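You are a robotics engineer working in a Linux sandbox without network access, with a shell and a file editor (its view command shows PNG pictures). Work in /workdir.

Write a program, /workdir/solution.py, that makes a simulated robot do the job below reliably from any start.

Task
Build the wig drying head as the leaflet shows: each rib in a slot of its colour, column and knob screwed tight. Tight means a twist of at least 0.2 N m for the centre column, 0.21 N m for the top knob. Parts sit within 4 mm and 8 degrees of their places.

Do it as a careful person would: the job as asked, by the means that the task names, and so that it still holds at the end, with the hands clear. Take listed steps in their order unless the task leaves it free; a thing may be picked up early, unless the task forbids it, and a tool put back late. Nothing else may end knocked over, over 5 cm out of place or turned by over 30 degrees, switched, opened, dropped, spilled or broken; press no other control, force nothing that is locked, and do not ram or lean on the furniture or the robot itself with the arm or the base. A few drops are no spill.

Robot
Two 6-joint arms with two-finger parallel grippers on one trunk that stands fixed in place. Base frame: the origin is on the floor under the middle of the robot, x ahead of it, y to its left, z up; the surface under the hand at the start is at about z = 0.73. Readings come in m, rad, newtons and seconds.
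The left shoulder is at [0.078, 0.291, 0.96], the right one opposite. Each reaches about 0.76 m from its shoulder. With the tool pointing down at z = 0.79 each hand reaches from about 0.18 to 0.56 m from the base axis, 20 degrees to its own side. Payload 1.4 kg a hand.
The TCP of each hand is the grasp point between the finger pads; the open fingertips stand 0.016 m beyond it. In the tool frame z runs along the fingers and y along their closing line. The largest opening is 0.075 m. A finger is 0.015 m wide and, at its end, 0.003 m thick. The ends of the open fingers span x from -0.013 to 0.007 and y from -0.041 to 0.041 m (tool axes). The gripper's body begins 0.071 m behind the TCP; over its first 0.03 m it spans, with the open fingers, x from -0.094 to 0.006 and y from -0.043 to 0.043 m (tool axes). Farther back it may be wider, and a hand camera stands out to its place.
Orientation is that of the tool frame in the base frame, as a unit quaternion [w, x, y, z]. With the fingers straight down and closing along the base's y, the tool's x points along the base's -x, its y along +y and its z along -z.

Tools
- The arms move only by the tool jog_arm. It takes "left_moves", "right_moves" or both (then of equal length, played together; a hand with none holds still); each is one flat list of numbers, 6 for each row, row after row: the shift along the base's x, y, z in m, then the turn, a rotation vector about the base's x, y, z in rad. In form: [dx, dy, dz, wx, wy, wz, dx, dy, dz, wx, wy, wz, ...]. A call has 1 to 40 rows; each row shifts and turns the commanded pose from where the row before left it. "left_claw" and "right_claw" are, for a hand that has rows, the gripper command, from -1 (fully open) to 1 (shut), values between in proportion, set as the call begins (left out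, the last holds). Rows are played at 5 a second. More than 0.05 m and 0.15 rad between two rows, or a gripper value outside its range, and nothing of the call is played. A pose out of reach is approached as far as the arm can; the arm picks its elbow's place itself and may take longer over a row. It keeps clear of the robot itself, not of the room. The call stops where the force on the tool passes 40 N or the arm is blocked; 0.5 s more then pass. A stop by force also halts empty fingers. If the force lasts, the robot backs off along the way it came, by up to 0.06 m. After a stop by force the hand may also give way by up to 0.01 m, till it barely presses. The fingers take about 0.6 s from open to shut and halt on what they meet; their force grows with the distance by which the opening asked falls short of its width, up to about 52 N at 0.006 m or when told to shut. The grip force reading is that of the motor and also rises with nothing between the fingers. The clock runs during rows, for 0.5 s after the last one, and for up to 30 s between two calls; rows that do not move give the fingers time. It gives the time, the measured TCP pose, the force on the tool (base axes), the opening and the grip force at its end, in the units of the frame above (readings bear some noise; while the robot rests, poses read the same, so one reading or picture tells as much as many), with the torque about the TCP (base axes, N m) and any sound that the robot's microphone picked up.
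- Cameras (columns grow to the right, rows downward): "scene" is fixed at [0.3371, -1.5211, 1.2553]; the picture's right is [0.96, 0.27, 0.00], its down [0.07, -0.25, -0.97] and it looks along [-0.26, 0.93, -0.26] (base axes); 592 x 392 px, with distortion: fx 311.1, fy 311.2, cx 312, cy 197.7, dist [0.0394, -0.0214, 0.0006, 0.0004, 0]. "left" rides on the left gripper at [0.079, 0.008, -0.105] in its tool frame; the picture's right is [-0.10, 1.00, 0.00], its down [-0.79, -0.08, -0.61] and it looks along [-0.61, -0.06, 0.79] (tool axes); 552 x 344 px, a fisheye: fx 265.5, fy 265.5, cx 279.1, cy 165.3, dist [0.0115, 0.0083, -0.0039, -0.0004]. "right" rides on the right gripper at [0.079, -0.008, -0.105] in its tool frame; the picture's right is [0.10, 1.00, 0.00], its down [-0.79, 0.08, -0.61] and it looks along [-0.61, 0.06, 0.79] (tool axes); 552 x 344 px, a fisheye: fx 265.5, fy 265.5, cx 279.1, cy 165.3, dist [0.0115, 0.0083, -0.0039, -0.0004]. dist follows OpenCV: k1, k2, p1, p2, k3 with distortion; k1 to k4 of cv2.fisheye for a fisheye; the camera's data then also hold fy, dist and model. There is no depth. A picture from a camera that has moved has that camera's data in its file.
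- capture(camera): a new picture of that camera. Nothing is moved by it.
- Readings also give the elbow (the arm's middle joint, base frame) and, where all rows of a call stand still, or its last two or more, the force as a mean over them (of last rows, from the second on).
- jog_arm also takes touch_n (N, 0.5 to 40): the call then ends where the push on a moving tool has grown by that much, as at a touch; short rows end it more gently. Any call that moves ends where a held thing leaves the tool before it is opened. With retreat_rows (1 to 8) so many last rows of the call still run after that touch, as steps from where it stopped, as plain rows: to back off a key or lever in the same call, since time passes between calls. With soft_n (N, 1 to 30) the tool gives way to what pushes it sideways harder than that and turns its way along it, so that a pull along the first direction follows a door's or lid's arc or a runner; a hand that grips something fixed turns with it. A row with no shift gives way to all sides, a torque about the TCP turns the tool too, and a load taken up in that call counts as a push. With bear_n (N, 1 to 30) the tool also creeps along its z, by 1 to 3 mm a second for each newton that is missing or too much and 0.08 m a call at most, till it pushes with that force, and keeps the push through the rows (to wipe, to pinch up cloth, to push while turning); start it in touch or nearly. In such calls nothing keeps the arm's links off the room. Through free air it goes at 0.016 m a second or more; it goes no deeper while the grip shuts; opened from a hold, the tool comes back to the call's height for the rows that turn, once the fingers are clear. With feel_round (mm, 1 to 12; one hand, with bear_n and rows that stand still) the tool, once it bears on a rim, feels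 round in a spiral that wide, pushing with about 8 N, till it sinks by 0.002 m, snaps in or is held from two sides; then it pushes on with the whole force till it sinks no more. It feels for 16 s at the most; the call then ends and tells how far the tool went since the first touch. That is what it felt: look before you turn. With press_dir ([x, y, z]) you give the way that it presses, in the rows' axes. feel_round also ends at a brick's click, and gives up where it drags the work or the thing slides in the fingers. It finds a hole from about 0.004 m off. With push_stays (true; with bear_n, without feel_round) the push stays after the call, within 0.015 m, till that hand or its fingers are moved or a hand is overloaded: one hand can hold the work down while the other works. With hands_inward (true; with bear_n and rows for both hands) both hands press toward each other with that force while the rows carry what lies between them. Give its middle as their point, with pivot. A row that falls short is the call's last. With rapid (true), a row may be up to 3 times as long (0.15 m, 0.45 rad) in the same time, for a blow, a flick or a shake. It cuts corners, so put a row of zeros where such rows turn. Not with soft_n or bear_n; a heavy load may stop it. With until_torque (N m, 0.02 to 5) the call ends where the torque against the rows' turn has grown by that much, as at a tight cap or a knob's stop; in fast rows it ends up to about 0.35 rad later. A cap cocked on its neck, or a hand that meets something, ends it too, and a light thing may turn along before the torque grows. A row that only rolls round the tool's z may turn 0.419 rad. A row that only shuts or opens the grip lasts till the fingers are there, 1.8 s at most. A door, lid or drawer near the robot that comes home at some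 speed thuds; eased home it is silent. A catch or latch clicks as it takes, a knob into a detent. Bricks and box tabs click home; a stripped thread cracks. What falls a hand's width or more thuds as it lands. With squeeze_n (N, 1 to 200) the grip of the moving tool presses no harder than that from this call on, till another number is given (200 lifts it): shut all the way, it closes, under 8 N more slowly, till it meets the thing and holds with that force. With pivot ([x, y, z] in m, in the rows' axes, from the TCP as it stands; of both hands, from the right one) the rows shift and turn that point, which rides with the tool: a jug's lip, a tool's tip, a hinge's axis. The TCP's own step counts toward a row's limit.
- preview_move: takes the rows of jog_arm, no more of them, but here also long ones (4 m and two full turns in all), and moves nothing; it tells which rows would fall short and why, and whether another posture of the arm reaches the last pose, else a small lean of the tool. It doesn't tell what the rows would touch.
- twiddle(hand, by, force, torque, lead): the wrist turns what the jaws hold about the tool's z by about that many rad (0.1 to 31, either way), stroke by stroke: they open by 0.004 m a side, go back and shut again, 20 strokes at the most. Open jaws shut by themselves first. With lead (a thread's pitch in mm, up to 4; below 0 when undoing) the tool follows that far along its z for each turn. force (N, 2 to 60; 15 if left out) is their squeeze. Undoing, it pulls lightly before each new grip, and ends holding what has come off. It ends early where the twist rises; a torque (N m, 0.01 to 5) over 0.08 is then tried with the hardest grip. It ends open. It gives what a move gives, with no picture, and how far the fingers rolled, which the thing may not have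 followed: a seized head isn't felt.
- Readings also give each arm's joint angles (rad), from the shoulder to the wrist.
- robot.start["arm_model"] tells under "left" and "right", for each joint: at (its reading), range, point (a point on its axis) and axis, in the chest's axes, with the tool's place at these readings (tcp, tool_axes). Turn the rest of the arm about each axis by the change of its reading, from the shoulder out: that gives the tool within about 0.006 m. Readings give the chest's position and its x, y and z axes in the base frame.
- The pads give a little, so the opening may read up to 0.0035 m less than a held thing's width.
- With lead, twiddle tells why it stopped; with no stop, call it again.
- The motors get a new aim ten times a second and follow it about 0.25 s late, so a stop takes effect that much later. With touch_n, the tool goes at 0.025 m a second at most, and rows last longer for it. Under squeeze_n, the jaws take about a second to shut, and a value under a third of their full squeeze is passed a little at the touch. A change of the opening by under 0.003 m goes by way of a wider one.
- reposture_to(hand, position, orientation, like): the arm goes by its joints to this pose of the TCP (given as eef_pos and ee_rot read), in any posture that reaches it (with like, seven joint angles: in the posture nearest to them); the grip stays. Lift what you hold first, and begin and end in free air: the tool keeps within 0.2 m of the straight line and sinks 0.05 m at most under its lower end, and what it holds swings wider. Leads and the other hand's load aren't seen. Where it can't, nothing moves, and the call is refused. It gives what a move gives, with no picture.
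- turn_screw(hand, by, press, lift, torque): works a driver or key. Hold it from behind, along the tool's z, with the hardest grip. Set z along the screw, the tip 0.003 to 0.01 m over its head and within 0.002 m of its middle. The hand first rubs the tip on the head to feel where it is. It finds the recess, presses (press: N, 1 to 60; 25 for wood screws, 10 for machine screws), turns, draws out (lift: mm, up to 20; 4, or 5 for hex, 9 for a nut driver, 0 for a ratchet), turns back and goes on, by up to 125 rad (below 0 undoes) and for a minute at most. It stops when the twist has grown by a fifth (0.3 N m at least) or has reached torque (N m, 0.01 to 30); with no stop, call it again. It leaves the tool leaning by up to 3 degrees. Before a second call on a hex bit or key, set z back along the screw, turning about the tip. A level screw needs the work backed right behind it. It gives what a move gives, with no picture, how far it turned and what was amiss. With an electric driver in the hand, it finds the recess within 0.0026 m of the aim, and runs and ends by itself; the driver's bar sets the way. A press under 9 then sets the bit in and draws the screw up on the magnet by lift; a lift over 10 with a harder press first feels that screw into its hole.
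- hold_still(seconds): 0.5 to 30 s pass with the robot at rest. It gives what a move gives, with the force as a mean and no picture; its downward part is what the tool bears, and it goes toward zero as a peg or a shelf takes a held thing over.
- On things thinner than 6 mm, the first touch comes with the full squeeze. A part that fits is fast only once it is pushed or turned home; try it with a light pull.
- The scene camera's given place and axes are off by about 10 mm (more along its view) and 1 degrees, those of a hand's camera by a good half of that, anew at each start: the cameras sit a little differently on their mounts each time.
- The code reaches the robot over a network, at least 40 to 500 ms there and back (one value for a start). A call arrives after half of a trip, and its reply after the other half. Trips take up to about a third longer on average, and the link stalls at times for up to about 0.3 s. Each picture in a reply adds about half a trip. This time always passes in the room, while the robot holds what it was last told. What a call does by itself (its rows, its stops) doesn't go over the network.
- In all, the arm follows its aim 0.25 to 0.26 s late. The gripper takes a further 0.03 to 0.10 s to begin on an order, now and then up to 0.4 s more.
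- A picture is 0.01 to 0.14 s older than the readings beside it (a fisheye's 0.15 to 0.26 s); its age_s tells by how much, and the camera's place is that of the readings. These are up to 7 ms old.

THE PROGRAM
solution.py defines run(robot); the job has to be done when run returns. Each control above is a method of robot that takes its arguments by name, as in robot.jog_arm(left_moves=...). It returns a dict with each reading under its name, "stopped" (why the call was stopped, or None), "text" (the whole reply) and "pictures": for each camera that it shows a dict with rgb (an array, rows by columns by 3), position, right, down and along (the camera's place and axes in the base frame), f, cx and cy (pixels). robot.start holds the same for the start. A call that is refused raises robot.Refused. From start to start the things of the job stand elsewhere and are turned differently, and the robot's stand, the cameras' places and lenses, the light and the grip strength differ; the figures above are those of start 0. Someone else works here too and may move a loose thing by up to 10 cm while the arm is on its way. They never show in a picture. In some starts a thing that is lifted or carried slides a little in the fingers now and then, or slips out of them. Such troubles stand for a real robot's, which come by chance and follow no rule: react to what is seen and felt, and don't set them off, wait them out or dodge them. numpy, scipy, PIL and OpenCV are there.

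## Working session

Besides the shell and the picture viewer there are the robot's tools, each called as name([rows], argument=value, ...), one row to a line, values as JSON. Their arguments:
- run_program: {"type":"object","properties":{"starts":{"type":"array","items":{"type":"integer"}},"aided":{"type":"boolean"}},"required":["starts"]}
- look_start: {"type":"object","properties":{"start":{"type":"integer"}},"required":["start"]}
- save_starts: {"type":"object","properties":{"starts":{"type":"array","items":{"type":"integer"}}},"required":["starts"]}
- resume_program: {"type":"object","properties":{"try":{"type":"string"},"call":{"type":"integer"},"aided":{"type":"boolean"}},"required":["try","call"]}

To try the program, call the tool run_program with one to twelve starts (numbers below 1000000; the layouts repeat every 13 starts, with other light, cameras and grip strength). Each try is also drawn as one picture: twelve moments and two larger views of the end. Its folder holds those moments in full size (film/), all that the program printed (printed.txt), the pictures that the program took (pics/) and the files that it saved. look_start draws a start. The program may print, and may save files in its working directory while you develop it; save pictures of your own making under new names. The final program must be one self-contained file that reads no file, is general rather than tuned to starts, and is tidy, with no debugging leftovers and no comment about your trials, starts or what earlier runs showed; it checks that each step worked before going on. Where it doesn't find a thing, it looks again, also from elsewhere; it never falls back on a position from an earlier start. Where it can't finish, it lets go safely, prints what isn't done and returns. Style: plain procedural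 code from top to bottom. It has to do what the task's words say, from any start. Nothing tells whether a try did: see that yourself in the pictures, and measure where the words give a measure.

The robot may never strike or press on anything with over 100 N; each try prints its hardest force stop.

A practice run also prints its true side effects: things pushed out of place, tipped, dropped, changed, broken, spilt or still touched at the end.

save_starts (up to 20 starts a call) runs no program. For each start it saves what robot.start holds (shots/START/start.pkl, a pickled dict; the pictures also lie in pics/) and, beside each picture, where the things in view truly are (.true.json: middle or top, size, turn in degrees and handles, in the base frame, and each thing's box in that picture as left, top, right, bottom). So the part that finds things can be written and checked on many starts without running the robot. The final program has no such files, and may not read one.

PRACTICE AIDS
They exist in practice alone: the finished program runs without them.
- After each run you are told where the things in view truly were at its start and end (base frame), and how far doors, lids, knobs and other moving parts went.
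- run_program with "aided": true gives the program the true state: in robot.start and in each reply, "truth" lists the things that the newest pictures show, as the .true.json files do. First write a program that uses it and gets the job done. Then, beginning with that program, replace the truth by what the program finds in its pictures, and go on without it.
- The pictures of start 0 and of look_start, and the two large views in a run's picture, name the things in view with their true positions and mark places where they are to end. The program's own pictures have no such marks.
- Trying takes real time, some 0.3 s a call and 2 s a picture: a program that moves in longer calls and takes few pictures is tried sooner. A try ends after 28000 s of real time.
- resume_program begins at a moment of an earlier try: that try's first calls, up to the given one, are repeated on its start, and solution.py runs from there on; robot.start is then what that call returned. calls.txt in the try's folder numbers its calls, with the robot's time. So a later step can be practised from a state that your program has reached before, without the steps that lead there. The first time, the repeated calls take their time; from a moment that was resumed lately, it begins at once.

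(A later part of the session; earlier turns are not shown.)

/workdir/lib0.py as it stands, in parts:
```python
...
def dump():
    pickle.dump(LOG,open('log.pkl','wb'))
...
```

View /workdir/v/b.png

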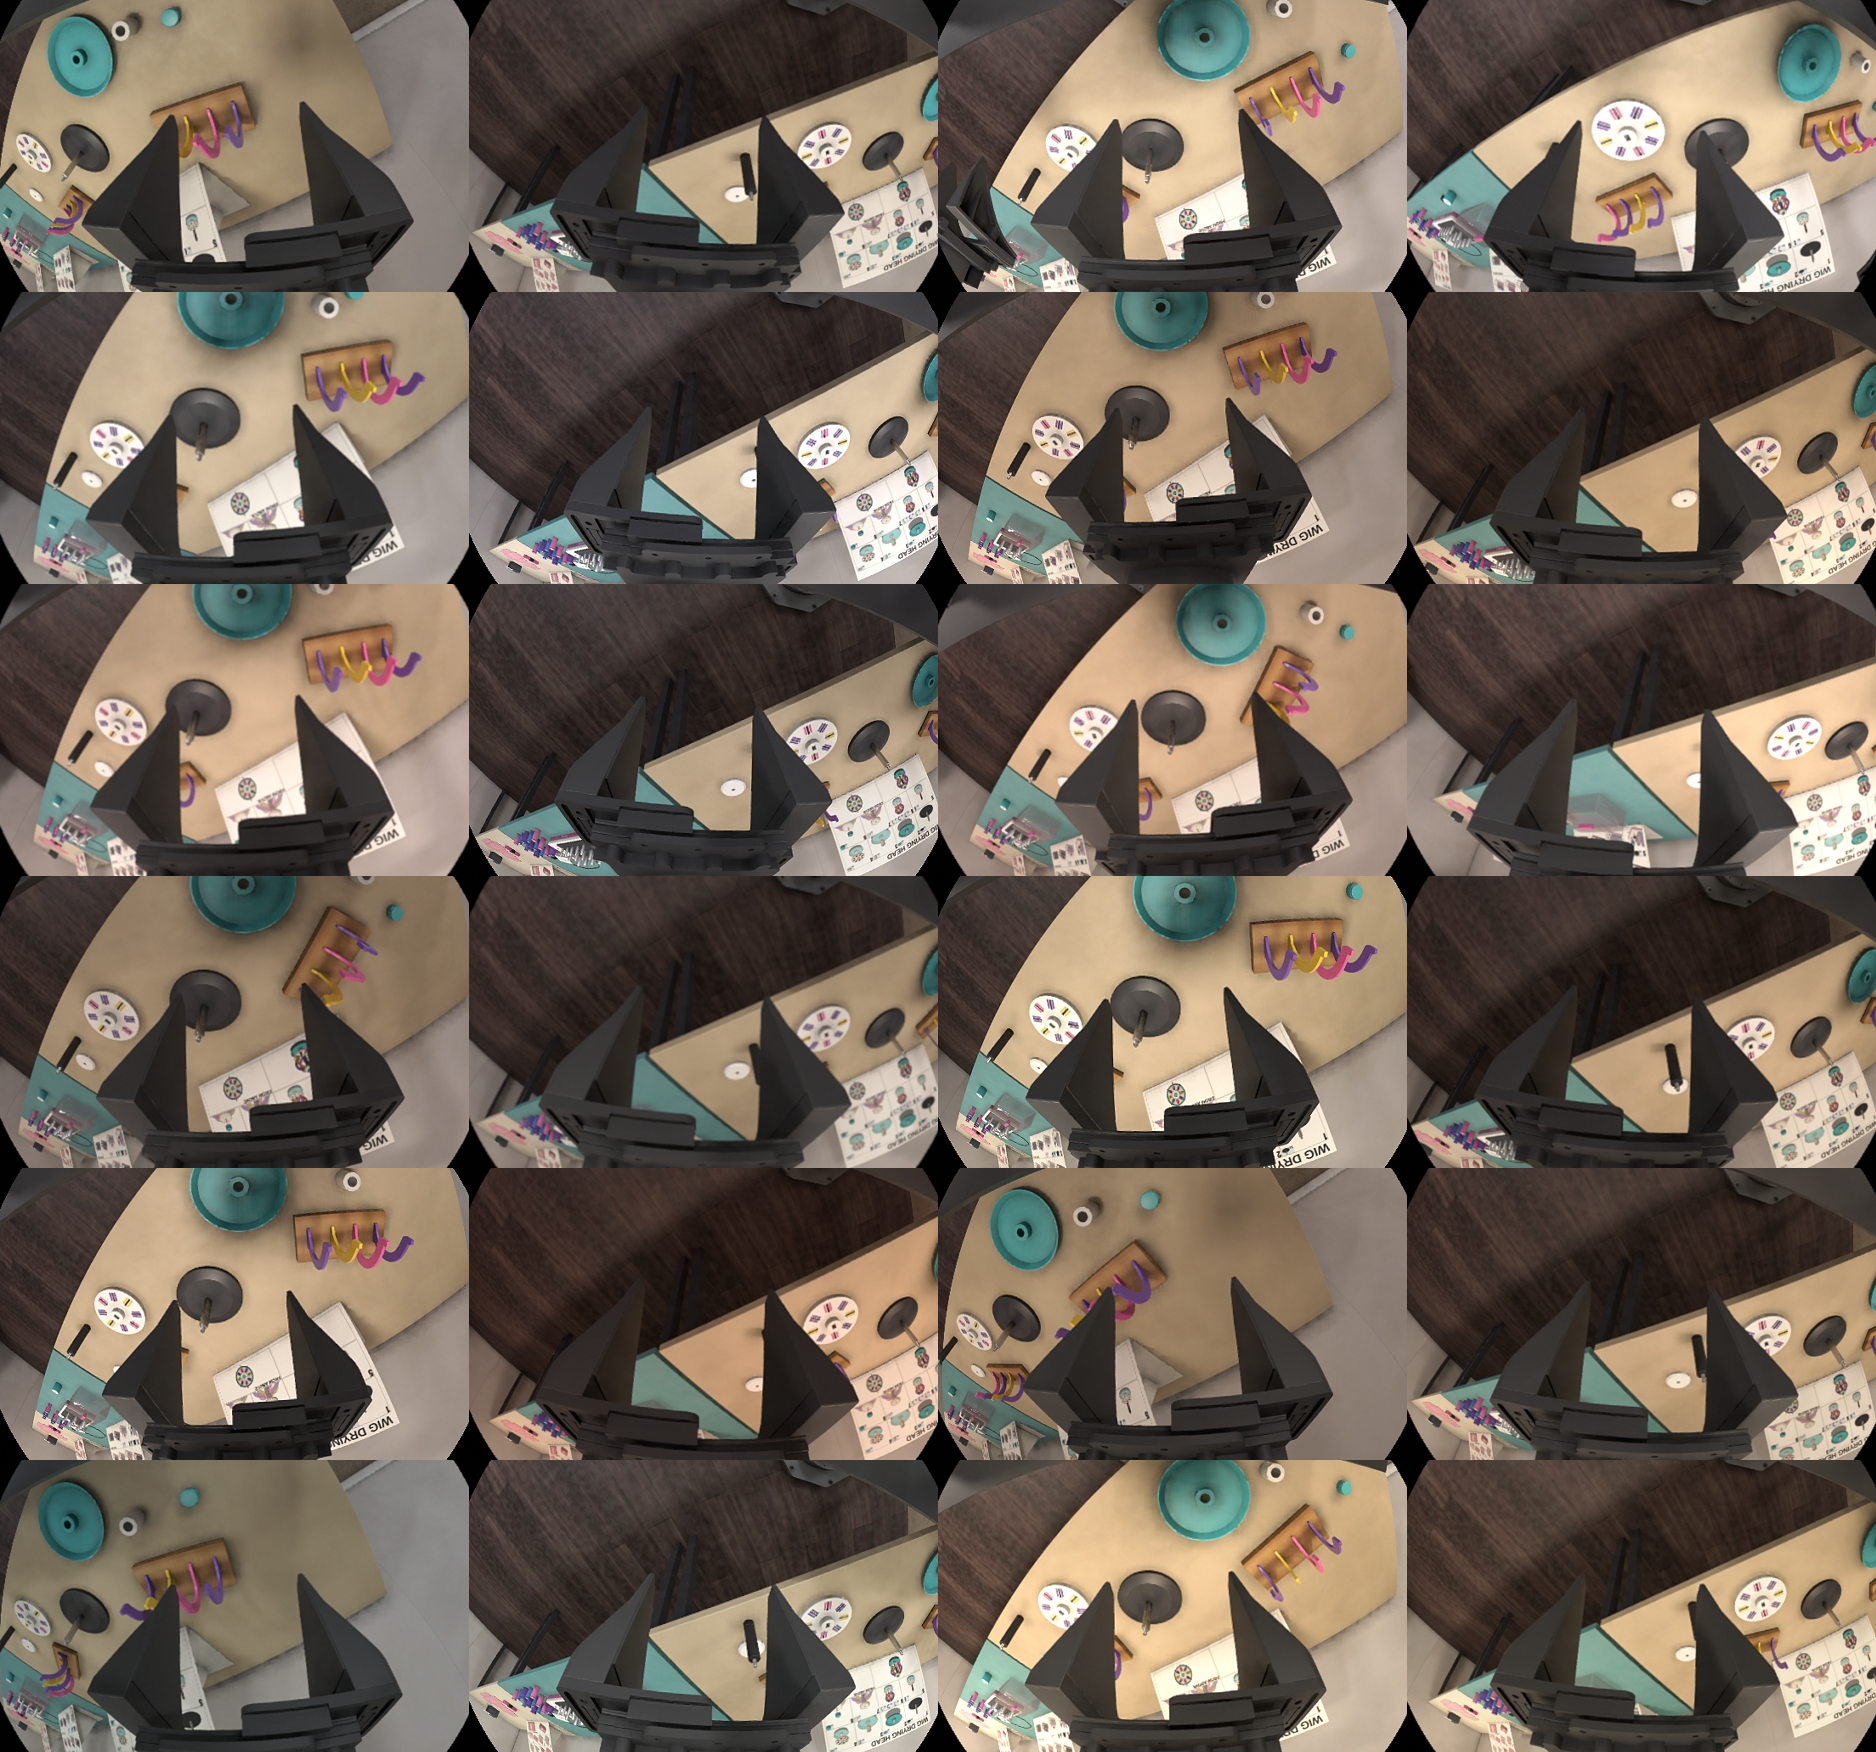

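```bash
cd /workdir; cat > vis0.py <<'E'
import numpy as np, cv2, pickle
from scipy.spatial.transform import Rotation as Rot
from scipy.optimize import least_squares
def rv(v): return Rot.from_rotvec(v).as_matrix()
def rz(a): return rv([0,0,a])
def mkview(p):
    return dict(rgb=p['rgb'],img=cv2.GaussianBlur(p['rgb'].astype(np.float32),(0,0),0.6),R=np.array([p['right'],p['down'],p['along']]).T,t=np.array(p['position']),f=np.array([p['f'],p['fy']]),c=np.array([p['cx'],p['cy']]),k=p['dist'])
def ortho(R):
    u,s,v=np.linalg.svd(R); return u@v
def projc(v,X):
    r=np.hypot(X[...,0],X[...,1])+1e-12; th=np.arctan2(r,X[...,2]); t2=th*th; k=v['k']
    d=th*(1+t2*(k[0]+t2*(k[1]+t2*(k[2]+t2*k[3]))))
    return X[...,:2]*(d/r)[...,None]*v['f']+v['c']
def proj(v,P): return projc(v,(P-v['t'])@v['R'])
def rays(v,uv):
    m=(np.asarray(uv,float)-v['c'])/v['f']; d=np.linalg.norm(m,axis=-1)+1e-12; th=d.copy(); k=v['k']
    for i in range(8):
        t2=th*th; th=d/(1+t2*(k[0]+t2*(k[1]+t2*(k[2]+t2*k[3]))))
    return np.concatenate([m*(np.sin(th)/d)[...,None],np.cos(th)[...,None]],-1)@v['R'].T
def samp(img,uv):
    sh=uv.shape[:-1]; m=uv.reshape(sh[0],-1,2).astype(np.float32)
    o=cv2.remap(img,m[...,0],m[...,1],cv2.INTER_LINEAR,borderMode=cv2.BORDER_REPLICATE)
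    return o.reshape(sh+o.shape[2:])
def circle(r,z,n=72):
    a=np.arange(n)*2*np.pi/n
    return np.c_[r*np.cos(a),r*np.sin(a),np.full(n,z)],np.c_[-np.sin(a),np.cos(a),0*a]
def seg(a,b,n=8):
    a=np.array(a,float);b=np.array(b,float); s=(np.arange(n)+.5)/n
    return a+s[:,None]*(b-a),np.tile((b-a)/np.linalg.norm(b-a),(n,1))
def overlay(v,pts,sc=3,name=None,rot=True,box=None):
    im=cv2.resize(v['rgb'][:,:,::-1],None,fx=sc,fy=sc,interpolation=cv2.INTER_CUBIC)
    for k,P in enumerate(pts if isinstance(pts,list) else [pts]):
        for u in (P if P.shape[-1]==2 else proj(v,P)):
            if np.isfinite(u).all() and abs(u).max()<2000: cv2.circle(im,tuple(((u+.5)*sc*16-8).astype(int)),16,[(0,255,0),(0,0,255),(255,128,0)][k%3],-1,cv2.LINE_AA,4)
    if box is not None: im=im[box[1]*sc:box[3]*sc,box[0]*sc:box[2]*sc]
    if rot: im=im[::-1,::-1].copy()
    if name: cv2.imwrite(name,im)
    return im
E
cat > cal1.py <<'E'
from vis0 import *
L=pickle.load(open('runs/003_start0/log.pkl','rb'))
def things(k):
    T=dict(foot=(0.476,0.07,-19),dish=(0.254,0.158,-55),sleeve=(0.234,0.305,0),hub=(0.471,-0.155,-39) if k<54 else (0.521,-0.086,-38),
      crown=(0.66,-0.273,0),col=(0.519,-0.297,0),h1=(0.358,0.317,-70))
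    return T
def model(k,cam):
    out=[]
    for n,(x,y,a) in things(k).items():
        o=np.array([x,y,.73]); R=rz(np.radians(a)); c=(cam-o)@R; e=[]
        def ring(r,z,side,nn=72):
            P,T=circle(r,z,nn); d=((c-P)[:,:2]*P[:,:2]).sum(1)
            m=d>0 if side>0 else d<0 if side<0 else d==d
            e.append((P[m],T[m]))
        def sil(r,z0,z1):
            d=np.hypot(*c[:2]); b=np.arctan2(c[1],c[0])
            for s in(-1,1):
                a=b+s*np.arccos(r/d); e.append(seg([r*np.cos(a),r*np.sin(a),z0],[r*np.cos(a),r*np.sin(a),z1],12))
        if n=='foot': ring(.072,0,1); ring(.072,.008,-1)
        if n=='dish': ring(.08,.018,0); ring(.016,.018,0,24)
        if n=='sleeve': ring(.016,.04,0,24); ring(.016,0,1,24)
        if n=='hub': ring(.0695,.013,0); ring(.0695,0,1)
        if n=='crown': ring(.034,0,1,36)
        if n=='col': ring(.0125,0,1,16); sil(.0125,0,.1)
        if n=='h1':
            C=np.array([[.09,.045],[-.09,.045],[-.09,-.045],[.09,-.045]])
            for i in range(4): e.append(seg([*C[i],.018],[*C[(i+1)%4],.018],16))
        for P,T in e: out.append((P@R.T+o,T@R.T))
    return np.vstack([p for p,t in out]),np.vstack([t for p,t in out])
if __name__=='__main__':
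    ims=[]
    for k in (17,28,37,55,66,89):
        (c,p),=L[k][1]['pictures'].items(); v=mkview(p)
        ims.append(overlay(v,model(k,v['t'])[0],2))
    cv2.imwrite('v/a.png',cv2.resize(np.vstack([np.hstack(ims[i:i+2]) for i in (0,2,4)]),None,fx=.8,fy=.8,interpolation=cv2.INTER_AREA))
E
python3 cal1.py
```

```text
(no output)
```

View /workdir/v/a.png

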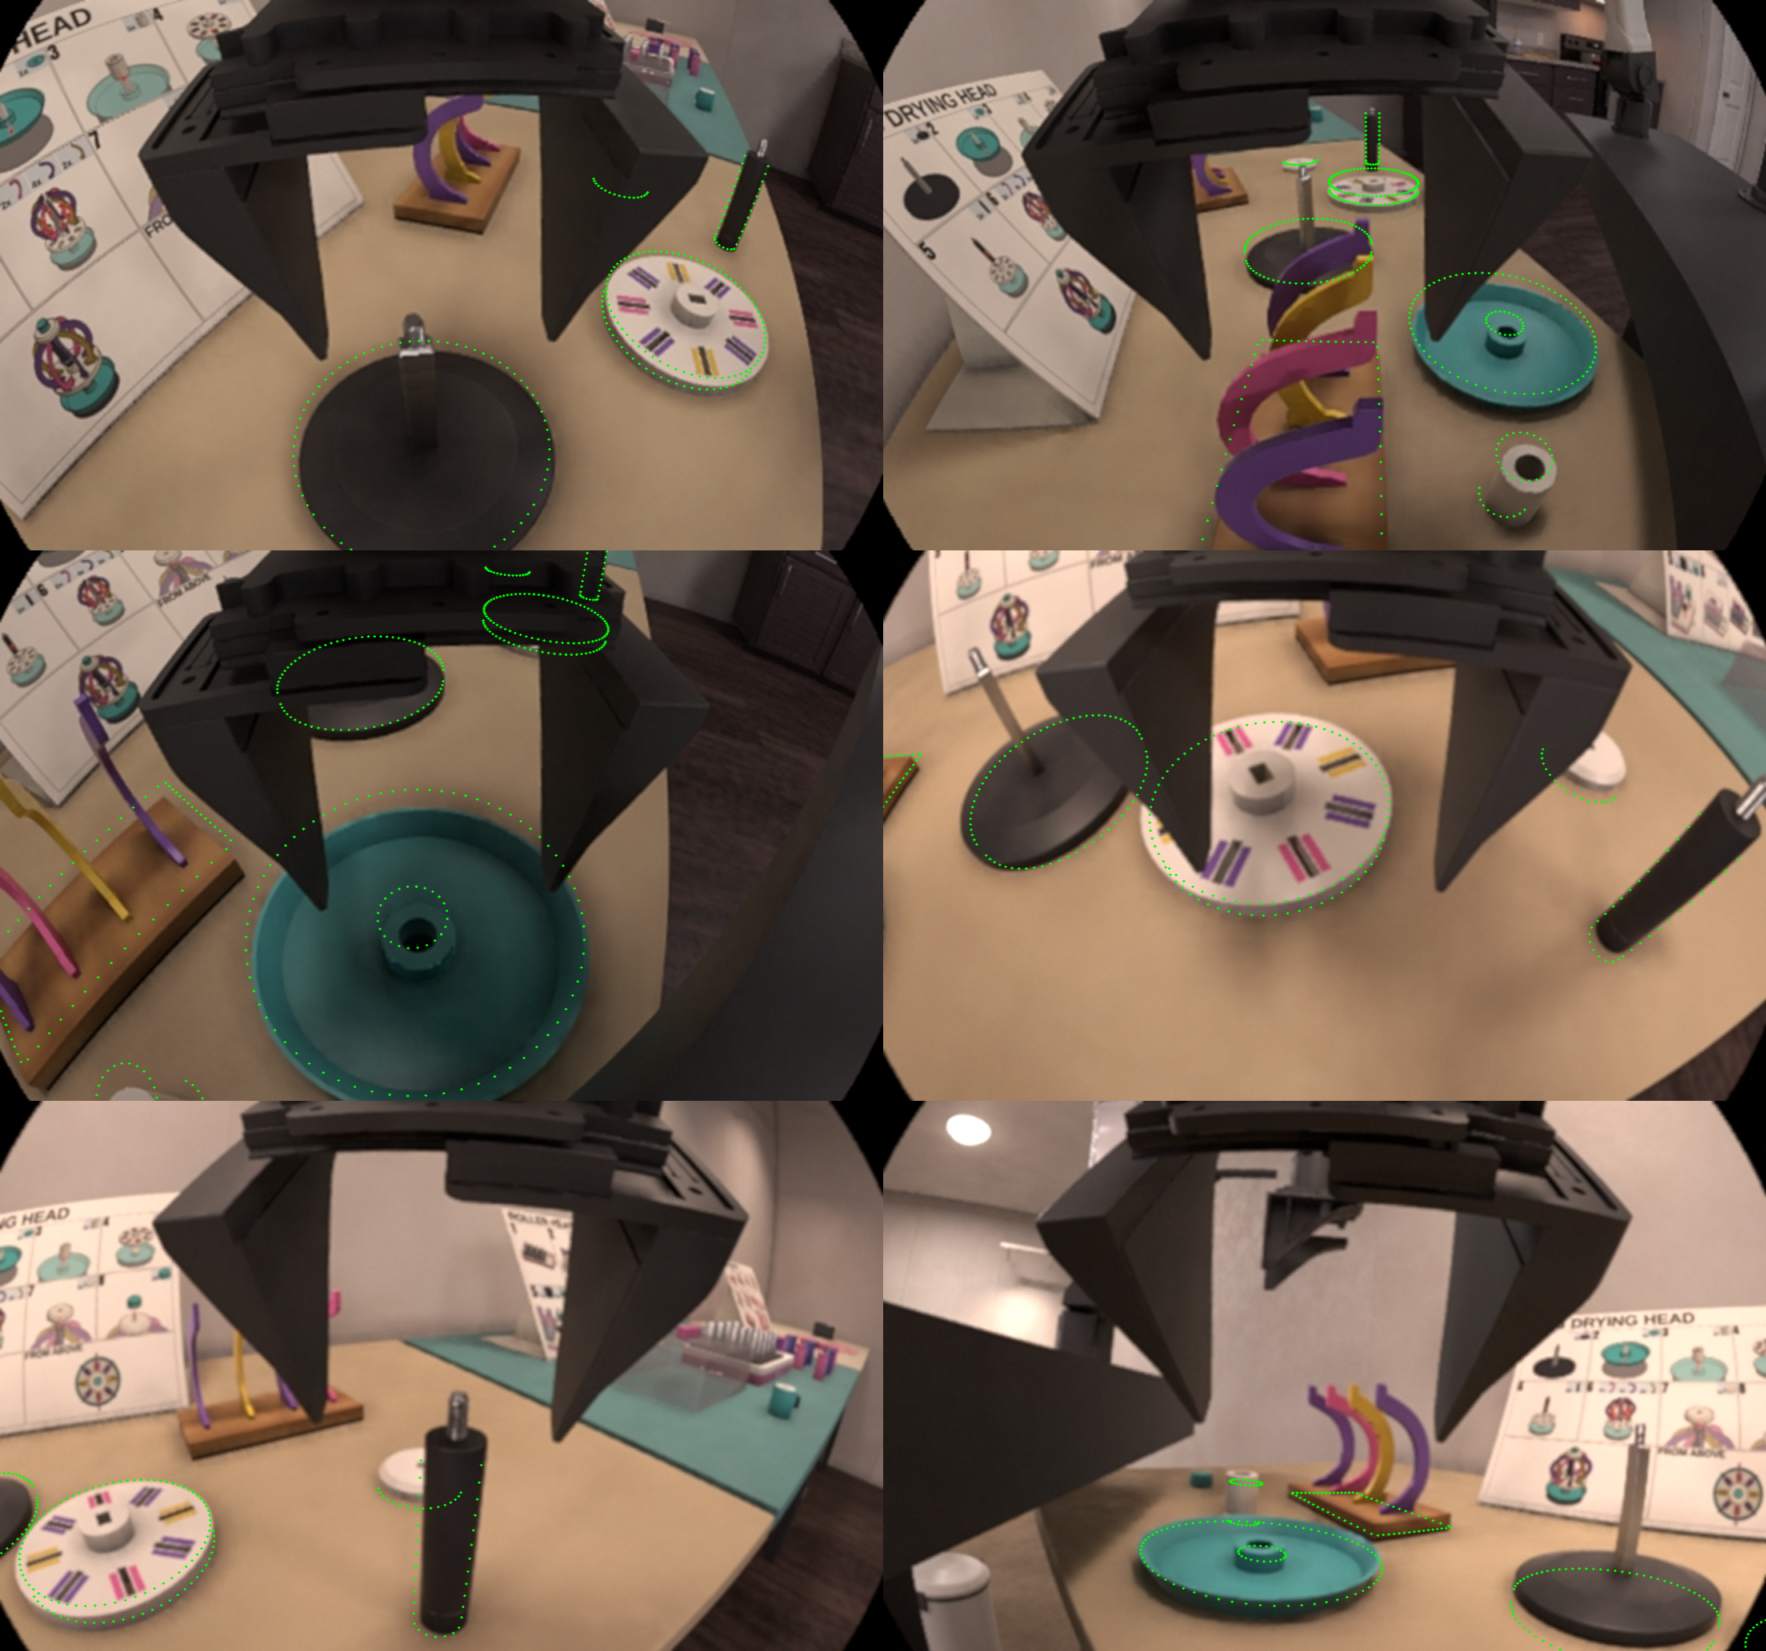

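```bash
cd /workdir; cat > col1.py <<'E'
from vis0 import *
import json
def tablecol(rgb):
    im=rgb.reshape(-1,3).astype(np.float32)+4
    L=np.log(im); u=L[:,0]-L[:,1]; w=L[:,2]-L[:,1]
    m=(im[:,1]>80)&(u-w>0.25)&(u-w<0.85)&(w<-0.12)&(u>-0.05)
    return np.median(im[m],0),m.mean()
tiles=[]
for s in range(12):
  S=pickle.load(open(f'shots/{s}/start.pkl','rb'))
  for c in ('left','right'):
    rgb=S['pictures'][c]['rgb']; t,f=tablecol(rgb)
    im=cv2.GaussianBlur(rgb.astype(np.float32),(0,0),0.7)+4
    L=np.log(im/t); u=(L[...,0]-L[...,1]).ravel(); w=(L[...,2]-L[...,1]).ravel()
    print(s,c,t.round(),np.log(t/t[1]).round(2),round(f,2), np.percentile(rgb[300:330,200:350].reshape(-1,3),50,axis=0))
    if c=='left':
        tile=np.full((400,440,3),255,np.uint8)
        x=np.clip((u+1.2)*180,0,439).astype(int); y=np.clip((1.2-w)*180,0,399).astype(int)
        m=im.reshape(-1,3).max(1)>50
        tile[y[m],x[m]]=rgb.reshape(-1,3)[m][:,::-1]
        for g in np.arange(-1,1.3,.5):
            cv2.line(tile,(int((g+1.2)*180),0),(int((g+1.2)*180),400),(200,200,200)); cv2.line(tile,(0,int((1.2-g)*180)),(440,int((1.2-g)*180)),(200,200,200))
        tiles.append(tile)
cv2.imwrite('v/a.png',np.vstack([np.hstack(tiles[i:i+4]) for i in (0,4,8)]))
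E
python3 col1.py
```

```text
0 left [150. 124.  97.] [ 0.19  0.   -0.25] 0.35 [24. 21. 19.]
0 right [194. 155. 119.] [ 0.22  0.   -0.26] 0.33 [47. 41. 39.]
1 left [165. 145. 116.] [ 0.13  0.   -0.22] 0.37 [46. 44. 44.]
1 right [197. 174. 141.] [ 0.12  0.   -0.21] 0.14 [47. 46. 46.]
2 left [203. 176. 144.] [ 0.14  0.   -0.2 ] 0.34 [59. 56. 56.]
2 right [218. 191. 157.] [ 0.13  0.   -0.2 ] 0.32 [53. 51. 52.]
3 left [187. 166. 139.] [ 0.12  0.   -0.18] 0.36 [52. 51. 52.]
3 right [219. 196. 168.] [ 0.11  0.   -0.15] 0.13 [59. 58. 62.]
4 left [172. 144. 113.] [ 0.18  0.   -0.24] 0.34 [30. 27. 26.]
4 right [194. 162. 124.] [ 0.18  0.   -0.27] 0.18 [54. 50. 48.]
5 left [191. 161. 131.] [ 0.17  0.   -0.21] 0.37 [45.  41.  40.5]
5 right [181. 160. 132.] [ 0.12  0.   -0.19] 0.14 [46. 45. 46.]
6 left [196. 161. 129.] [ 0.2   0.   -0.22] 0.34 [50.  45.  43.5]
6 right [245. 207. 167.] [ 0.17  0.   -0.21] 0.13 [ 95. 101.  95.]
7 left [146. 124.  99.] [ 0.16  0.   -0.23] 0.37 [44. 42. 41.]
7 right [168. 145. 117.] [ 0.15  0.   -0.21] 0.15 [54. 52. 52.]
8 left [198. 172. 135.] [ 0.14  0.   -0.24] 0.39 [44. 42. 41.]
8 right [195. 164. 128.] [ 0.17  0.   -0.25] 0.17 [42. 39. 38.]
9 left [188. 162. 129.] [ 0.15  0.   -0.23] 0.37 [40. 38. 37.]
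9 right [201. 159. 123.] [ 0.23  0.   -0.26] 0.22 [45. 39. 37.]
10 left [150. 125.  98.] [ 0.18  0.   -0.24] 0.39 [50. 46. 44.]
10 right [194. 163. 125.] [ 0.17  0.   -0.27] 0.16 [54. 50. 48.]
11 left [128. 117.  96.] [ 0.09  0.   -0.2 ] 0.35 [49. 51. 52.]
11 right [186. 168. 135.] [ 0.1   0.   -0.22] 0.15 [61. 61. 60.]
```

View /workdir/v/a.png

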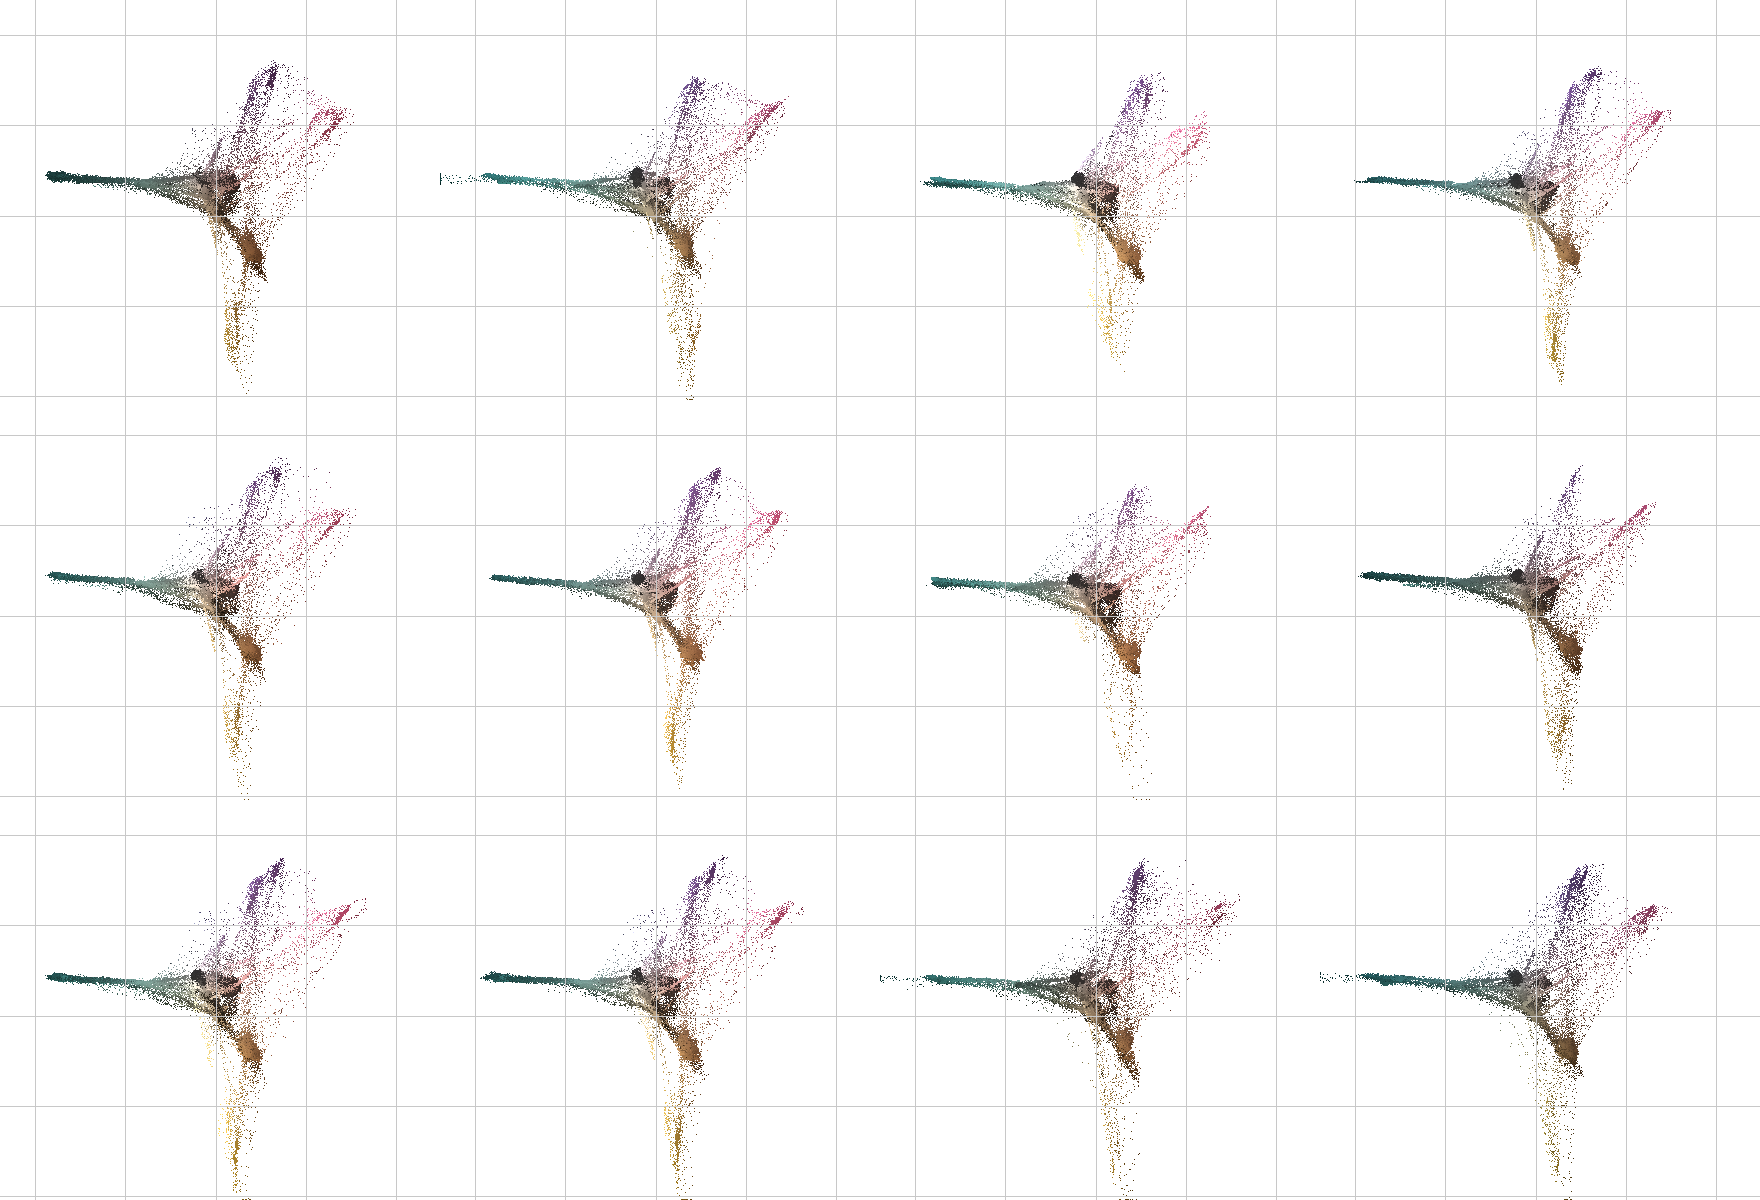

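```bash
cd /workdir; cat > cal2.py <<'E'
from vis0 import *
import sys
L=pickle.load(open('runs/003_start0/log.pkl','rb'))
KS=[k for k,(t,r) in enumerate(L) if len(r.get('pictures',{}))==1]
V={}
for k in KS:
    (c,p),=L[k][1]['pictures'].items(); v=mkview(p); v['R']=ortho(v['R']); v['hand']=c; v['R0']=v['R'].copy(); v['t0']=v['t'].copy(); V[k]=v
for c in ('left','right'):
    mx=np.max([v['img'].mean(2) for v in V.values() if v['hand']==c],0)
    m=cv2.dilate((mx<(75 if c=='left' else 95)).astype(np.uint8),np.ones((5,5),np.uint8)).astype(np.float32)
    for v in V.values():
        if v['hand']==c: v['mask']=m
G=dict(fr=.072,fh=.008,fr2=.05,fh2=.013,pa=.007,pb=.005,ph=.098,sr=.004,dr=.079,dh=.018,dbr=.016,dbh=.018,dhr=.008,slr=.016,slh=.04,slhr=.009,
 hr=.0695,hh=.013,hbr=.018,hbh=.026,ha=.007,hb=.005,s0=.035,s1=.06,sw=.003,c0=.035,c1=.06,cw0=.0045,cw1=.009,cr=.034,ch=.007,cr2=.026,ch2=.013,chr=.0045,colr=.0125,colh=.104,colsr=.004,woodh=.018)
def things(k):
    return dict(foot=(0.476,0.07,-19),dish=(0.254,0.158,-55),sleeve=(0.234,0.305,0),hub=(0.471,-0.155,-39) if k<54 else (0.521,-0.086,-38),
      crown=(0.66,-0.273,0),col=(0.519,-0.297,0),h1=(0.358,0.317,-70),h2=H2)
def model(k,cam,g,fine=True,pos=None):
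    out=[]
    for n,(x,y,a) in things(k).items():
        o=np.array([x,y,.73]); R=rz(np.radians(a)); c=(cam-o)@R; e=[]
        if pos is not None:
            d=pos.get(n+('b' if n=='hub' and k>=54 else ''),np.zeros(3)); o=o+[d[0],d[1],0]; R=rz(np.radians(a)+d[2]*10)
        def ring(r,z,side,nn=72):
            P,T=circle(r,z,nn); U,_=circle(1,0,nn); d=U[:,:2]@c[:2]-round(r,2)
            m=d>0.02 if side>0 else d<0 if side<0 else d==d
            e.append((P[m],T[m]))
        def sil(r,z0,z1,n=12):
            d=np.hypot(*c[:2]); b=np.arctan2(c[1],c[0])
            for s in(-1,1):
                a=b+s*np.arccos(min(r/d,1)); e.append(seg([r*np.cos(a),r*np.sin(a),z0],[r*np.cos(a),r*np.sin(a),z1],n))
        def rect(x0,x1,y0,y1,z,A=np.eye(3),n=4,m=2):
            for p,q,nn in(((x0,y0),(x1,y0),n),((x1,y0),(x1,y1),m),((x1,y1),(x0,y1),n),((x0,y1),(x0,y0),m)):
                if nn: P,T=seg([*p,z],[*q,z],nn); e.append((P@A.T,T@A.T))
        if n=='foot':
            ring(g['fr'],0,1); ring(g['fr'],g['fh'],-1)
            if fine:
                s=np.sign(c[:2])
                for q in((s[0],-s[1]),(-s[0],s[1])): e.append(seg([q[0]*g['pa'],q[1]*g['pb'],.03],[q[0]*g['pa'],q[1]*g['pb'],.095],12))
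                sil(g['sr'],.101,.11,4)
        if n=='dish':
            ring(g['dr'],g['dh'],-1)
            if fine: ring(g['dbr'],g['dbh'],0,24); ring(g['dhr'],g['dbh'],0,16)
        if n=='sleeve':
            ring(g['slr'],g['slh'],0,24); ring(g['slr'],0,1,24); sil(g['slr'],0,.04,6)
            if fine: ring(g['slhr'],g['slh'],0,16)
        if n=='hub':
            ring(g['hr'],g['hh'],0 if fine else -1); ring(g['hr'],0,1)
            if fine and np.linalg.norm(c)<.33:
                ring(g['hbr'],g['hbh'],1,24); ring(g['hbr'],g['hh'],1,24); rect(-g['ha'],g['ha'],-g['hb'],g['hb'],g['hbh'],n=3,m=3)
                for i in range(8):
                    A=rz(i*np.pi/4)
                    rect(g['s0'],g['s1'],-g['sw'],g['sw'],g['hh'],A,4,1)
                    rect(g['c0'],g['c1'],g['cw0'],g['cw1'],g['hh'],A,4,1); rect(g['c0'],g['c1'],-g['cw1'],-g['cw0'],g['hh'],A,4,1)
        if n=='crown':
            ring(g['cr'],0,1,36)
            if fine: ring(g['chr'],g['ch2'],0,12); ring(g['cr'],g['ch'],1,36)
        if n=='col':
            ring(g['colr'],0,1,16); sil(g['colr'],0,.1)
            if fine: ring(g['colr'],g['colh'],-1,16); sil(g['colsr'],.11,.12,4)
        if n in('h1','h2'):
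            C=np.array([[.09,.045],[-.09,.045],[-.09,-.045],[.09,-.045]])
            for i in range(4):
                mid=(C[i]+C[(i+1)%4])/2; front=(c[:2]-mid)@mid>0
                e.append(seg([*C[i],g['woodh']],[*C[(i+1)%4],g['woodh']],16))
        for P,T in e: out.append((P@R.T+o,T@R.T))
    return np.vstack([p for p,t in out]),np.vstack([t for p,t in out])
# second holder: from the ribs' places, by analogy with the first
a1=np.radians(20); m1=np.mean([[0.359,0.293],[0.332,0.379],[0.352,0.339],[0.379,0.252]],0); off=(np.array([0.358,0.317])-m1)@rz(a1)[:2,:2]
m2=np.mean([[0.721,-0.094],[0.693,-0.058],[0.789,-0.153],[0.755,-0.124]],0)+rz(np.radians(43))[:2,:2]@off
H2=(*m2,43-90)
def normals(v,P,T):
    u=proj(v,P); d=proj(v,P+T*1e-4)-u; d/=np.linalg.norm(d,axis=1,keepdims=True)+1e-12
    return u,np.c_[-d[:,1],d[:,0]],d
def grad(v,u,n,d,s):
    pr=sum(samp(v['img'],u[:,None]+s[None,:,None]*n[:,None]+o*d[:,None]) for o in(-1,0,1))/3
    pr=np.sqrt(pr+8)
    g=np.zeros(pr.shape[:2]); g[:,1:-1]=np.linalg.norm(pr[:,2:]-pr[:,:-2],axis=2)
    return g
def match(v,P,T,reach):
    u,n,d=normals(v,P,T); s=np.arange(-reach-1,reach+1.01,.5); g=grad(v,u,n,d,s)
    pk=np.zeros_like(g); pk[:,2:-2]=g[:,2:-2]*(g[:,2:-2]>=g[:,1:-3])*(g[:,2:-2]>g[:,3:-1])
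    j=np.argmax(np.sqrt(pk)*np.exp(-.5*(s/reach/.8)**2),1); i=np.arange(len(u)); j=np.clip(j,1,len(s)-2)
    a,b,c=g[i,j-1],g[i,j],g[i,j+1]; off=s[j]+.25*(a-c)/np.minimum(a-2*b+c,-1e-6)
    ok=(pk[i,j]>.25)&(u[:,0]>4)&(u[:,0]<547)&(u[:,1]>4)&(u[:,1]<339)&(samp(v['mask'],u[:,None])[:,0]<.1)
    return u+off[:,None]*n,n,ok*np.minimum(b/.8,1)
def moved(v,x):
    w=dict(v); w['R']=rv(x[:3])@v['R0']; w['t']=v['t0']+x[3:]; return w
def fitcam(k,x,g,fine,reaches):
    v=V[k]
    for reach in reaches:
        w=moved(v,x); P,T=model(k,w['t'],g,fine); q,n,wt=match(w,P,T,reach)
        for it in range(3):
            f=lambda x:((proj(moved(v,x),P)-q)*n).sum(1)
            r=f(x); Jm=np.array([(f(x+e*1e-5)-r)/1e-5 for e in np.eye(6)]).T
            W=wt/(1+(r/(reach*.25))**2)**2; pri=np.diag(1/np.r_[[.05]*3,[.01]*3]**2)
            x=x-np.linalg.solve(Jm.T@(Jm*W[:,None])+pri,Jm.T@(W*r)+pri@x)
    return x,(wt*np.exp(-r**2/.5)).sum(),(wt>0).sum()
if __name__=='__main__':
    X={}; rng=np.random.default_rng(0)
    for k in KS:
        if k<15: continue
        best=max((fitcam(k,np.r_[rng.normal(0,.02,3),rng.normal(0,.004,3)]*(i>0),G,False,(14,12,8,6,4,3,2)) for i in range(10)),key=lambda b:b[1])
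        X[k]=best[0]; print(k,L[k][0],np.degrees(best[0][:3]).round(2),(best[0][3:]*1000).round(1),round(best[1]),best[2])
    names=list(G); on=['foot','dish','sleeve','hub','hubb','crown','col','h1','h2']
    y=np.r_[[G[n] for n in names],np.zeros(3*len(on))]; y0=y.copy()
    sig=np.r_[[.003]*len(names),[.0003,.0003,.0005]*(len(on)-1),.001,.001,.0006]
    for n in('woodh','slh','hbh','dh'): sig[names.index(n)]=.0003
    un=lambda y:(dict(zip(names,y)),dict(zip(on,y[len(names):].reshape(-1,3))))
    for reach in (4,3,3,2,2,2,1.5,1.5):
        N=len(y); H=np.zeros((N+6*len(X),)*2); b=np.zeros(len(H)); tot=0
        for i,k in enumerate(X):
            v=V[k]; x=X[k]; w=moved(v,x); g,pos=un(y); P,T=model(k,w['t'],g,True,pos); q,n,wt=match(w,P,T,reach)
            def f(x,P): return ((proj(moved(v,x),P)-q)*n).sum(1)
            r=f(x,P); cols=[]
            for e in np.eye(N):
                g,pos=un(y+e*1e-7); P2=model(k,w['t'],g,True,pos)[0]
                cols.append((f(x,P2)-r)/1e-7 if len(P2)==len(P) else 0*r)
            cols+=[(f(x+e*1e-6,P)-r)/1e-6 for e in np.eye(6)]
            Jm=np.array(cols).T; W=wt/(1+(r/(reach*.35))**2)**2; idx=np.r_[np.arange(N),N+6*i+np.arange(6)]
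            pri=1/np.r_[[.05]*3,[.01]*3]**2
            H[np.ix_(idx,idx)]+=Jm.T@(Jm*W[:,None]); b[idx]+=Jm.T@(W*r); H[idx[-6:],idx[-6:]]+=pri; b[idx[-6:]]+=pri*x; tot+=(wt*np.exp(-r**2/.5)).sum()
        H[np.arange(N),np.arange(N)]+=4/sig**2; b[:N]+=4*(y-y0)/sig**2
        d=-np.linalg.solve(H,b); y=y+d[:N]
        for i,k in enumerate(X): X[k]=X[k]+d[N+6*i:N+6*i+6]
        print(reach,tot)
    g,pos=un(y); print({n:round(float(a)*1000,2) for n,a in g.items()}); print({n:(a*1000).round(1) for n,a in pos.items()})
    C=np.sqrt(np.diag(np.linalg.inv(H)))
    for i,k in enumerate(X): print(k,V[k]['hand'],L[k][0],np.degrees(X[k][:3]).round(2),(X[k][3:]*1000).round(1),'+-',np.degrees(C[N+6*i:N+6*i+3]).max().round(2),(C[N+6*i+3:N+6*i+6].max()*1000).round(1))
    pickle.dump((X,g,pos),open('cal2.pkl','wb'))
E
time python3 cal2.py
```

```text
17 postA [ 0.35 -0.7  -0.81] [4.2 0.4 2.9] 131 206
20 postB [ 0.49 -0.59 -0.71] [1.4 1.2 3.3] 126 201
23 postC [ 0.15 -0.98 -0.8 ] [0.8 1.7 3.6] 112 173
28 ribA [-0.31 -0.9  -0.51] [ 2.9 -2.7  5. ] 187 304
31 ribB [-0.97 -0.59 -0.46] [ 4.7 -1.9  1.9] 116 207
34 ribC [-0.15 -0.96 -0.68] [2.5 4.9 1. ] 141 232
37 dishA [-0.09  0.21 -0.18] [ 8.8 -3.2  5.5] 83 139
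42 sleeveA [ 0.04 -0.72 -0.37] [ 6.4 -1.7  4.9] 159 250
47 knobA [ 0.09 -0.69 -1.02] [5.4 4.6 2.5] 66 82
52 park [-0.43  0.25 -0.42] [11.   2.3  6. ] 188 305
55 hubA [-0.46  0.61 -1.42] [ 1.4  5.4 -5.4] 112 161
58 hubB [-0.43  0.71 -1.33] [ 2.9  4.8 -5.5] 86 116
61 hubC [ 0.16  1.35 -2.24] [-5.5 -2.7 -0.6] 82 150
66 colA [ 1.01  0.7  -0.97] [ 4.4  3.3 -4. ] 95 170
69 colB [ 1.3  -0.06 -1.55] [ -0.   -0.2 -13.6] 112 177
74 crownA [ 0.62  1.49 -1.24] [ 1.4  7.8 -3.4] 74 107
79 rib2A [ 0.46  1.81 -0.79] [ 5.7  0.4 -1.4] 43 57
84 postD [-0.56  1.52 -1.  ] [ 0.8  3.9 -2.9] 127 181
89 side [-1.05  2.07 -0.96] [-1.1  2.4 -0.2] 128 203
4 2759.0390016310976
3 3356.4224800786096
3 3633.3106062139627
2 3855.1993478432887
2 3977.3387135840853
2 4093.959950145971
1.5 4137.744744128173
1.5 4137.832373638122
{'fr': 71.23, 'fh': 9.37, 'fr2': 50.0, 'fh2': 13.0, 'pa': 4.27, 'pb': 6.8, 'ph': 98.0, 'sr': 3.55, 'dr': 78.49, 'dh': 17.92, 'dbr': 16.63, 'dbh': 18.16, 'dhr': 7.65, 'slr': 15.87, 'slh': 39.97, 'slhr': 8.44, 'hr': 71.26, 'hh': 11.91, 'hbr': 17.99, 'hbh': 25.95, 'ha': 4.5, 'hb': 6.48, 's0': 36.15, 's1': 61.88, 'sw': 2.11, 'c0': 38.17, 'c1': 61.76, 'cw0': 2.13, 'cw1': 8.74, 'cr': 34.14, 'ch': 7.63, 'cr2': 26.0, 'ch2': 12.76, 'chr': 4.15, 'colr': 11.8, 'colh': 103.49, 'colsr': 3.71, 'woodh': 17.87}
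{'foot': array([-0.1, -0. ,  0. ]), 'dish': array([-0. ,  0.1,  0. ]), 'sleeve': array([-0.1,  0. ,  0. ]), 'hub': array([ 0.,  0., -0.]), 'hubb': array([ 0.2, -0.1, -0. ]), 'crown': array([-0.,  0., -0.]), 'col': array([-0. ,  0.1,  0. ]), 'h1': array([ 0.1, -0.1,  0.1]), 'h2': array([ 0.1, -0.2,  0.1])}
17 left postA [ 0.26 -0.6  -0.81] [5.3 0.4 2.5] +- 0.11 0.6
20 left postB [ 0.58 -0.54 -0.77] [2.7 0.4 3.6] +- 0.1 0.6
23 left postC [ 0.34 -0.81 -0.48] [0.9 0.  4.8] +- 0.07 0.5
28 left ribA [-0.26 -0.93 -0.47] [ 2.9 -2.5  5.5] +- 0.12 0.8
31 left ribB [-0.71 -0.83 -0.54] [ 4.4 -2.2  3.3] +- 0.13 0.7
34 left ribC [-0.15 -0.82 -0.59] [3.2 4.4 1.9] +- 0.12 0.8
37 left dishA [ 0.13 -0.13 -0.15] [ 7.7 -4.   4.1] +- 0.21 0.8
42 left sleeveA [ 0.07 -1.03 -0.49] [ 6.  -1.7  3.5] +- 0.12 0.5
47 left knobA [ 0.01 -0.89 -0.94] [5.  4.4 1.3] +- 0.26 1.1
52 left park [-0.33 -0.51 -0.51] [6.8 1.7 3.1] +- 0.19 1.2
55 right hubA [-0.22  0.98 -1.24] [ 3.8  3.4 -4.8] +- 0.1 0.4
58 right hubB [-0.21  0.98 -1.25] [ 4.1  2.8 -4.9] +- 0.11 0.4
61 right hubC [ 0.1   1.43 -2.53] [-6.6 -2.  -0. ] +- 0.15 0.6
66 right colA [ 1.04  1.06 -0.77] [ 5.8  2.3 -2.5] +- 0.1 0.5
69 right colB [ 0.32  0.77 -1.14] [ 5.4  2.1 -6. ] +- 0.13 0.7
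74 right crownA [ 0.76  1.64 -0.94] [ 3.7  5.7 -3.8] +- 0.1 0.4
79 right rib2A [ 0.49  1.8  -0.73] [ 5.8 -0.1 -1.5] +- 0.54 2.7
84 right postD [-0.57  1.54 -0.92] [ 1.4  4.2 -2.8] +- 0.14 0.6
89 right side [-1.01  1.79 -0.87] [-0.6  2.5 -1. ] +- 0.21 1.2
real	1m50.758s
user	2m6.174s
sys	0m0.313s
```

```bash
cd /workdir; cat > cal3.py <<'E'
from cal2 import *
X,g,pos=pickle.load(open('cal2.pkl','rb'))
def plane(k,o,ex,ey,xr,yr,res=0.00015):
    v=moved(V[k],X[k]); xs=np.arange(*xr,res); ys=np.arange(*yr,res)[::-1]
    P=o+xs[None,:,None]*ex+ys[:,None,None]*ey
    u=proj(v,P).astype(np.float32)
    im=cv2.remap(v['rgb'][:,:,::-1],u[...,0],u[...,1],cv2.INTER_CUBIC).copy()
    for x in np.arange(np.ceil(xr[0]*100),xr[1]*100):
        for y in np.arange(np.ceil(yr[0]*100),yr[1]*100):
            cv2.drawMarker(im,(int(round((x/100-xr[0])/res)),int(round((ys[0]-y/100)/res))),(0,0,255) if x==0 or y==0 else (0,255,0),0,5)
    return im
if __name__=='__main__':
    R=rz(np.radians(-38)); o=np.array([.5212,-.0861,.742])
    a=[plane(k,o,R[:,0],R[:,1],(-.075,.075),(-.075,.075),.00016) for k in(55,69)]
    cv2.imwrite('v/a.png',np.hstack(a))
E
python3 cal3.py
```

```text
(no output)
```

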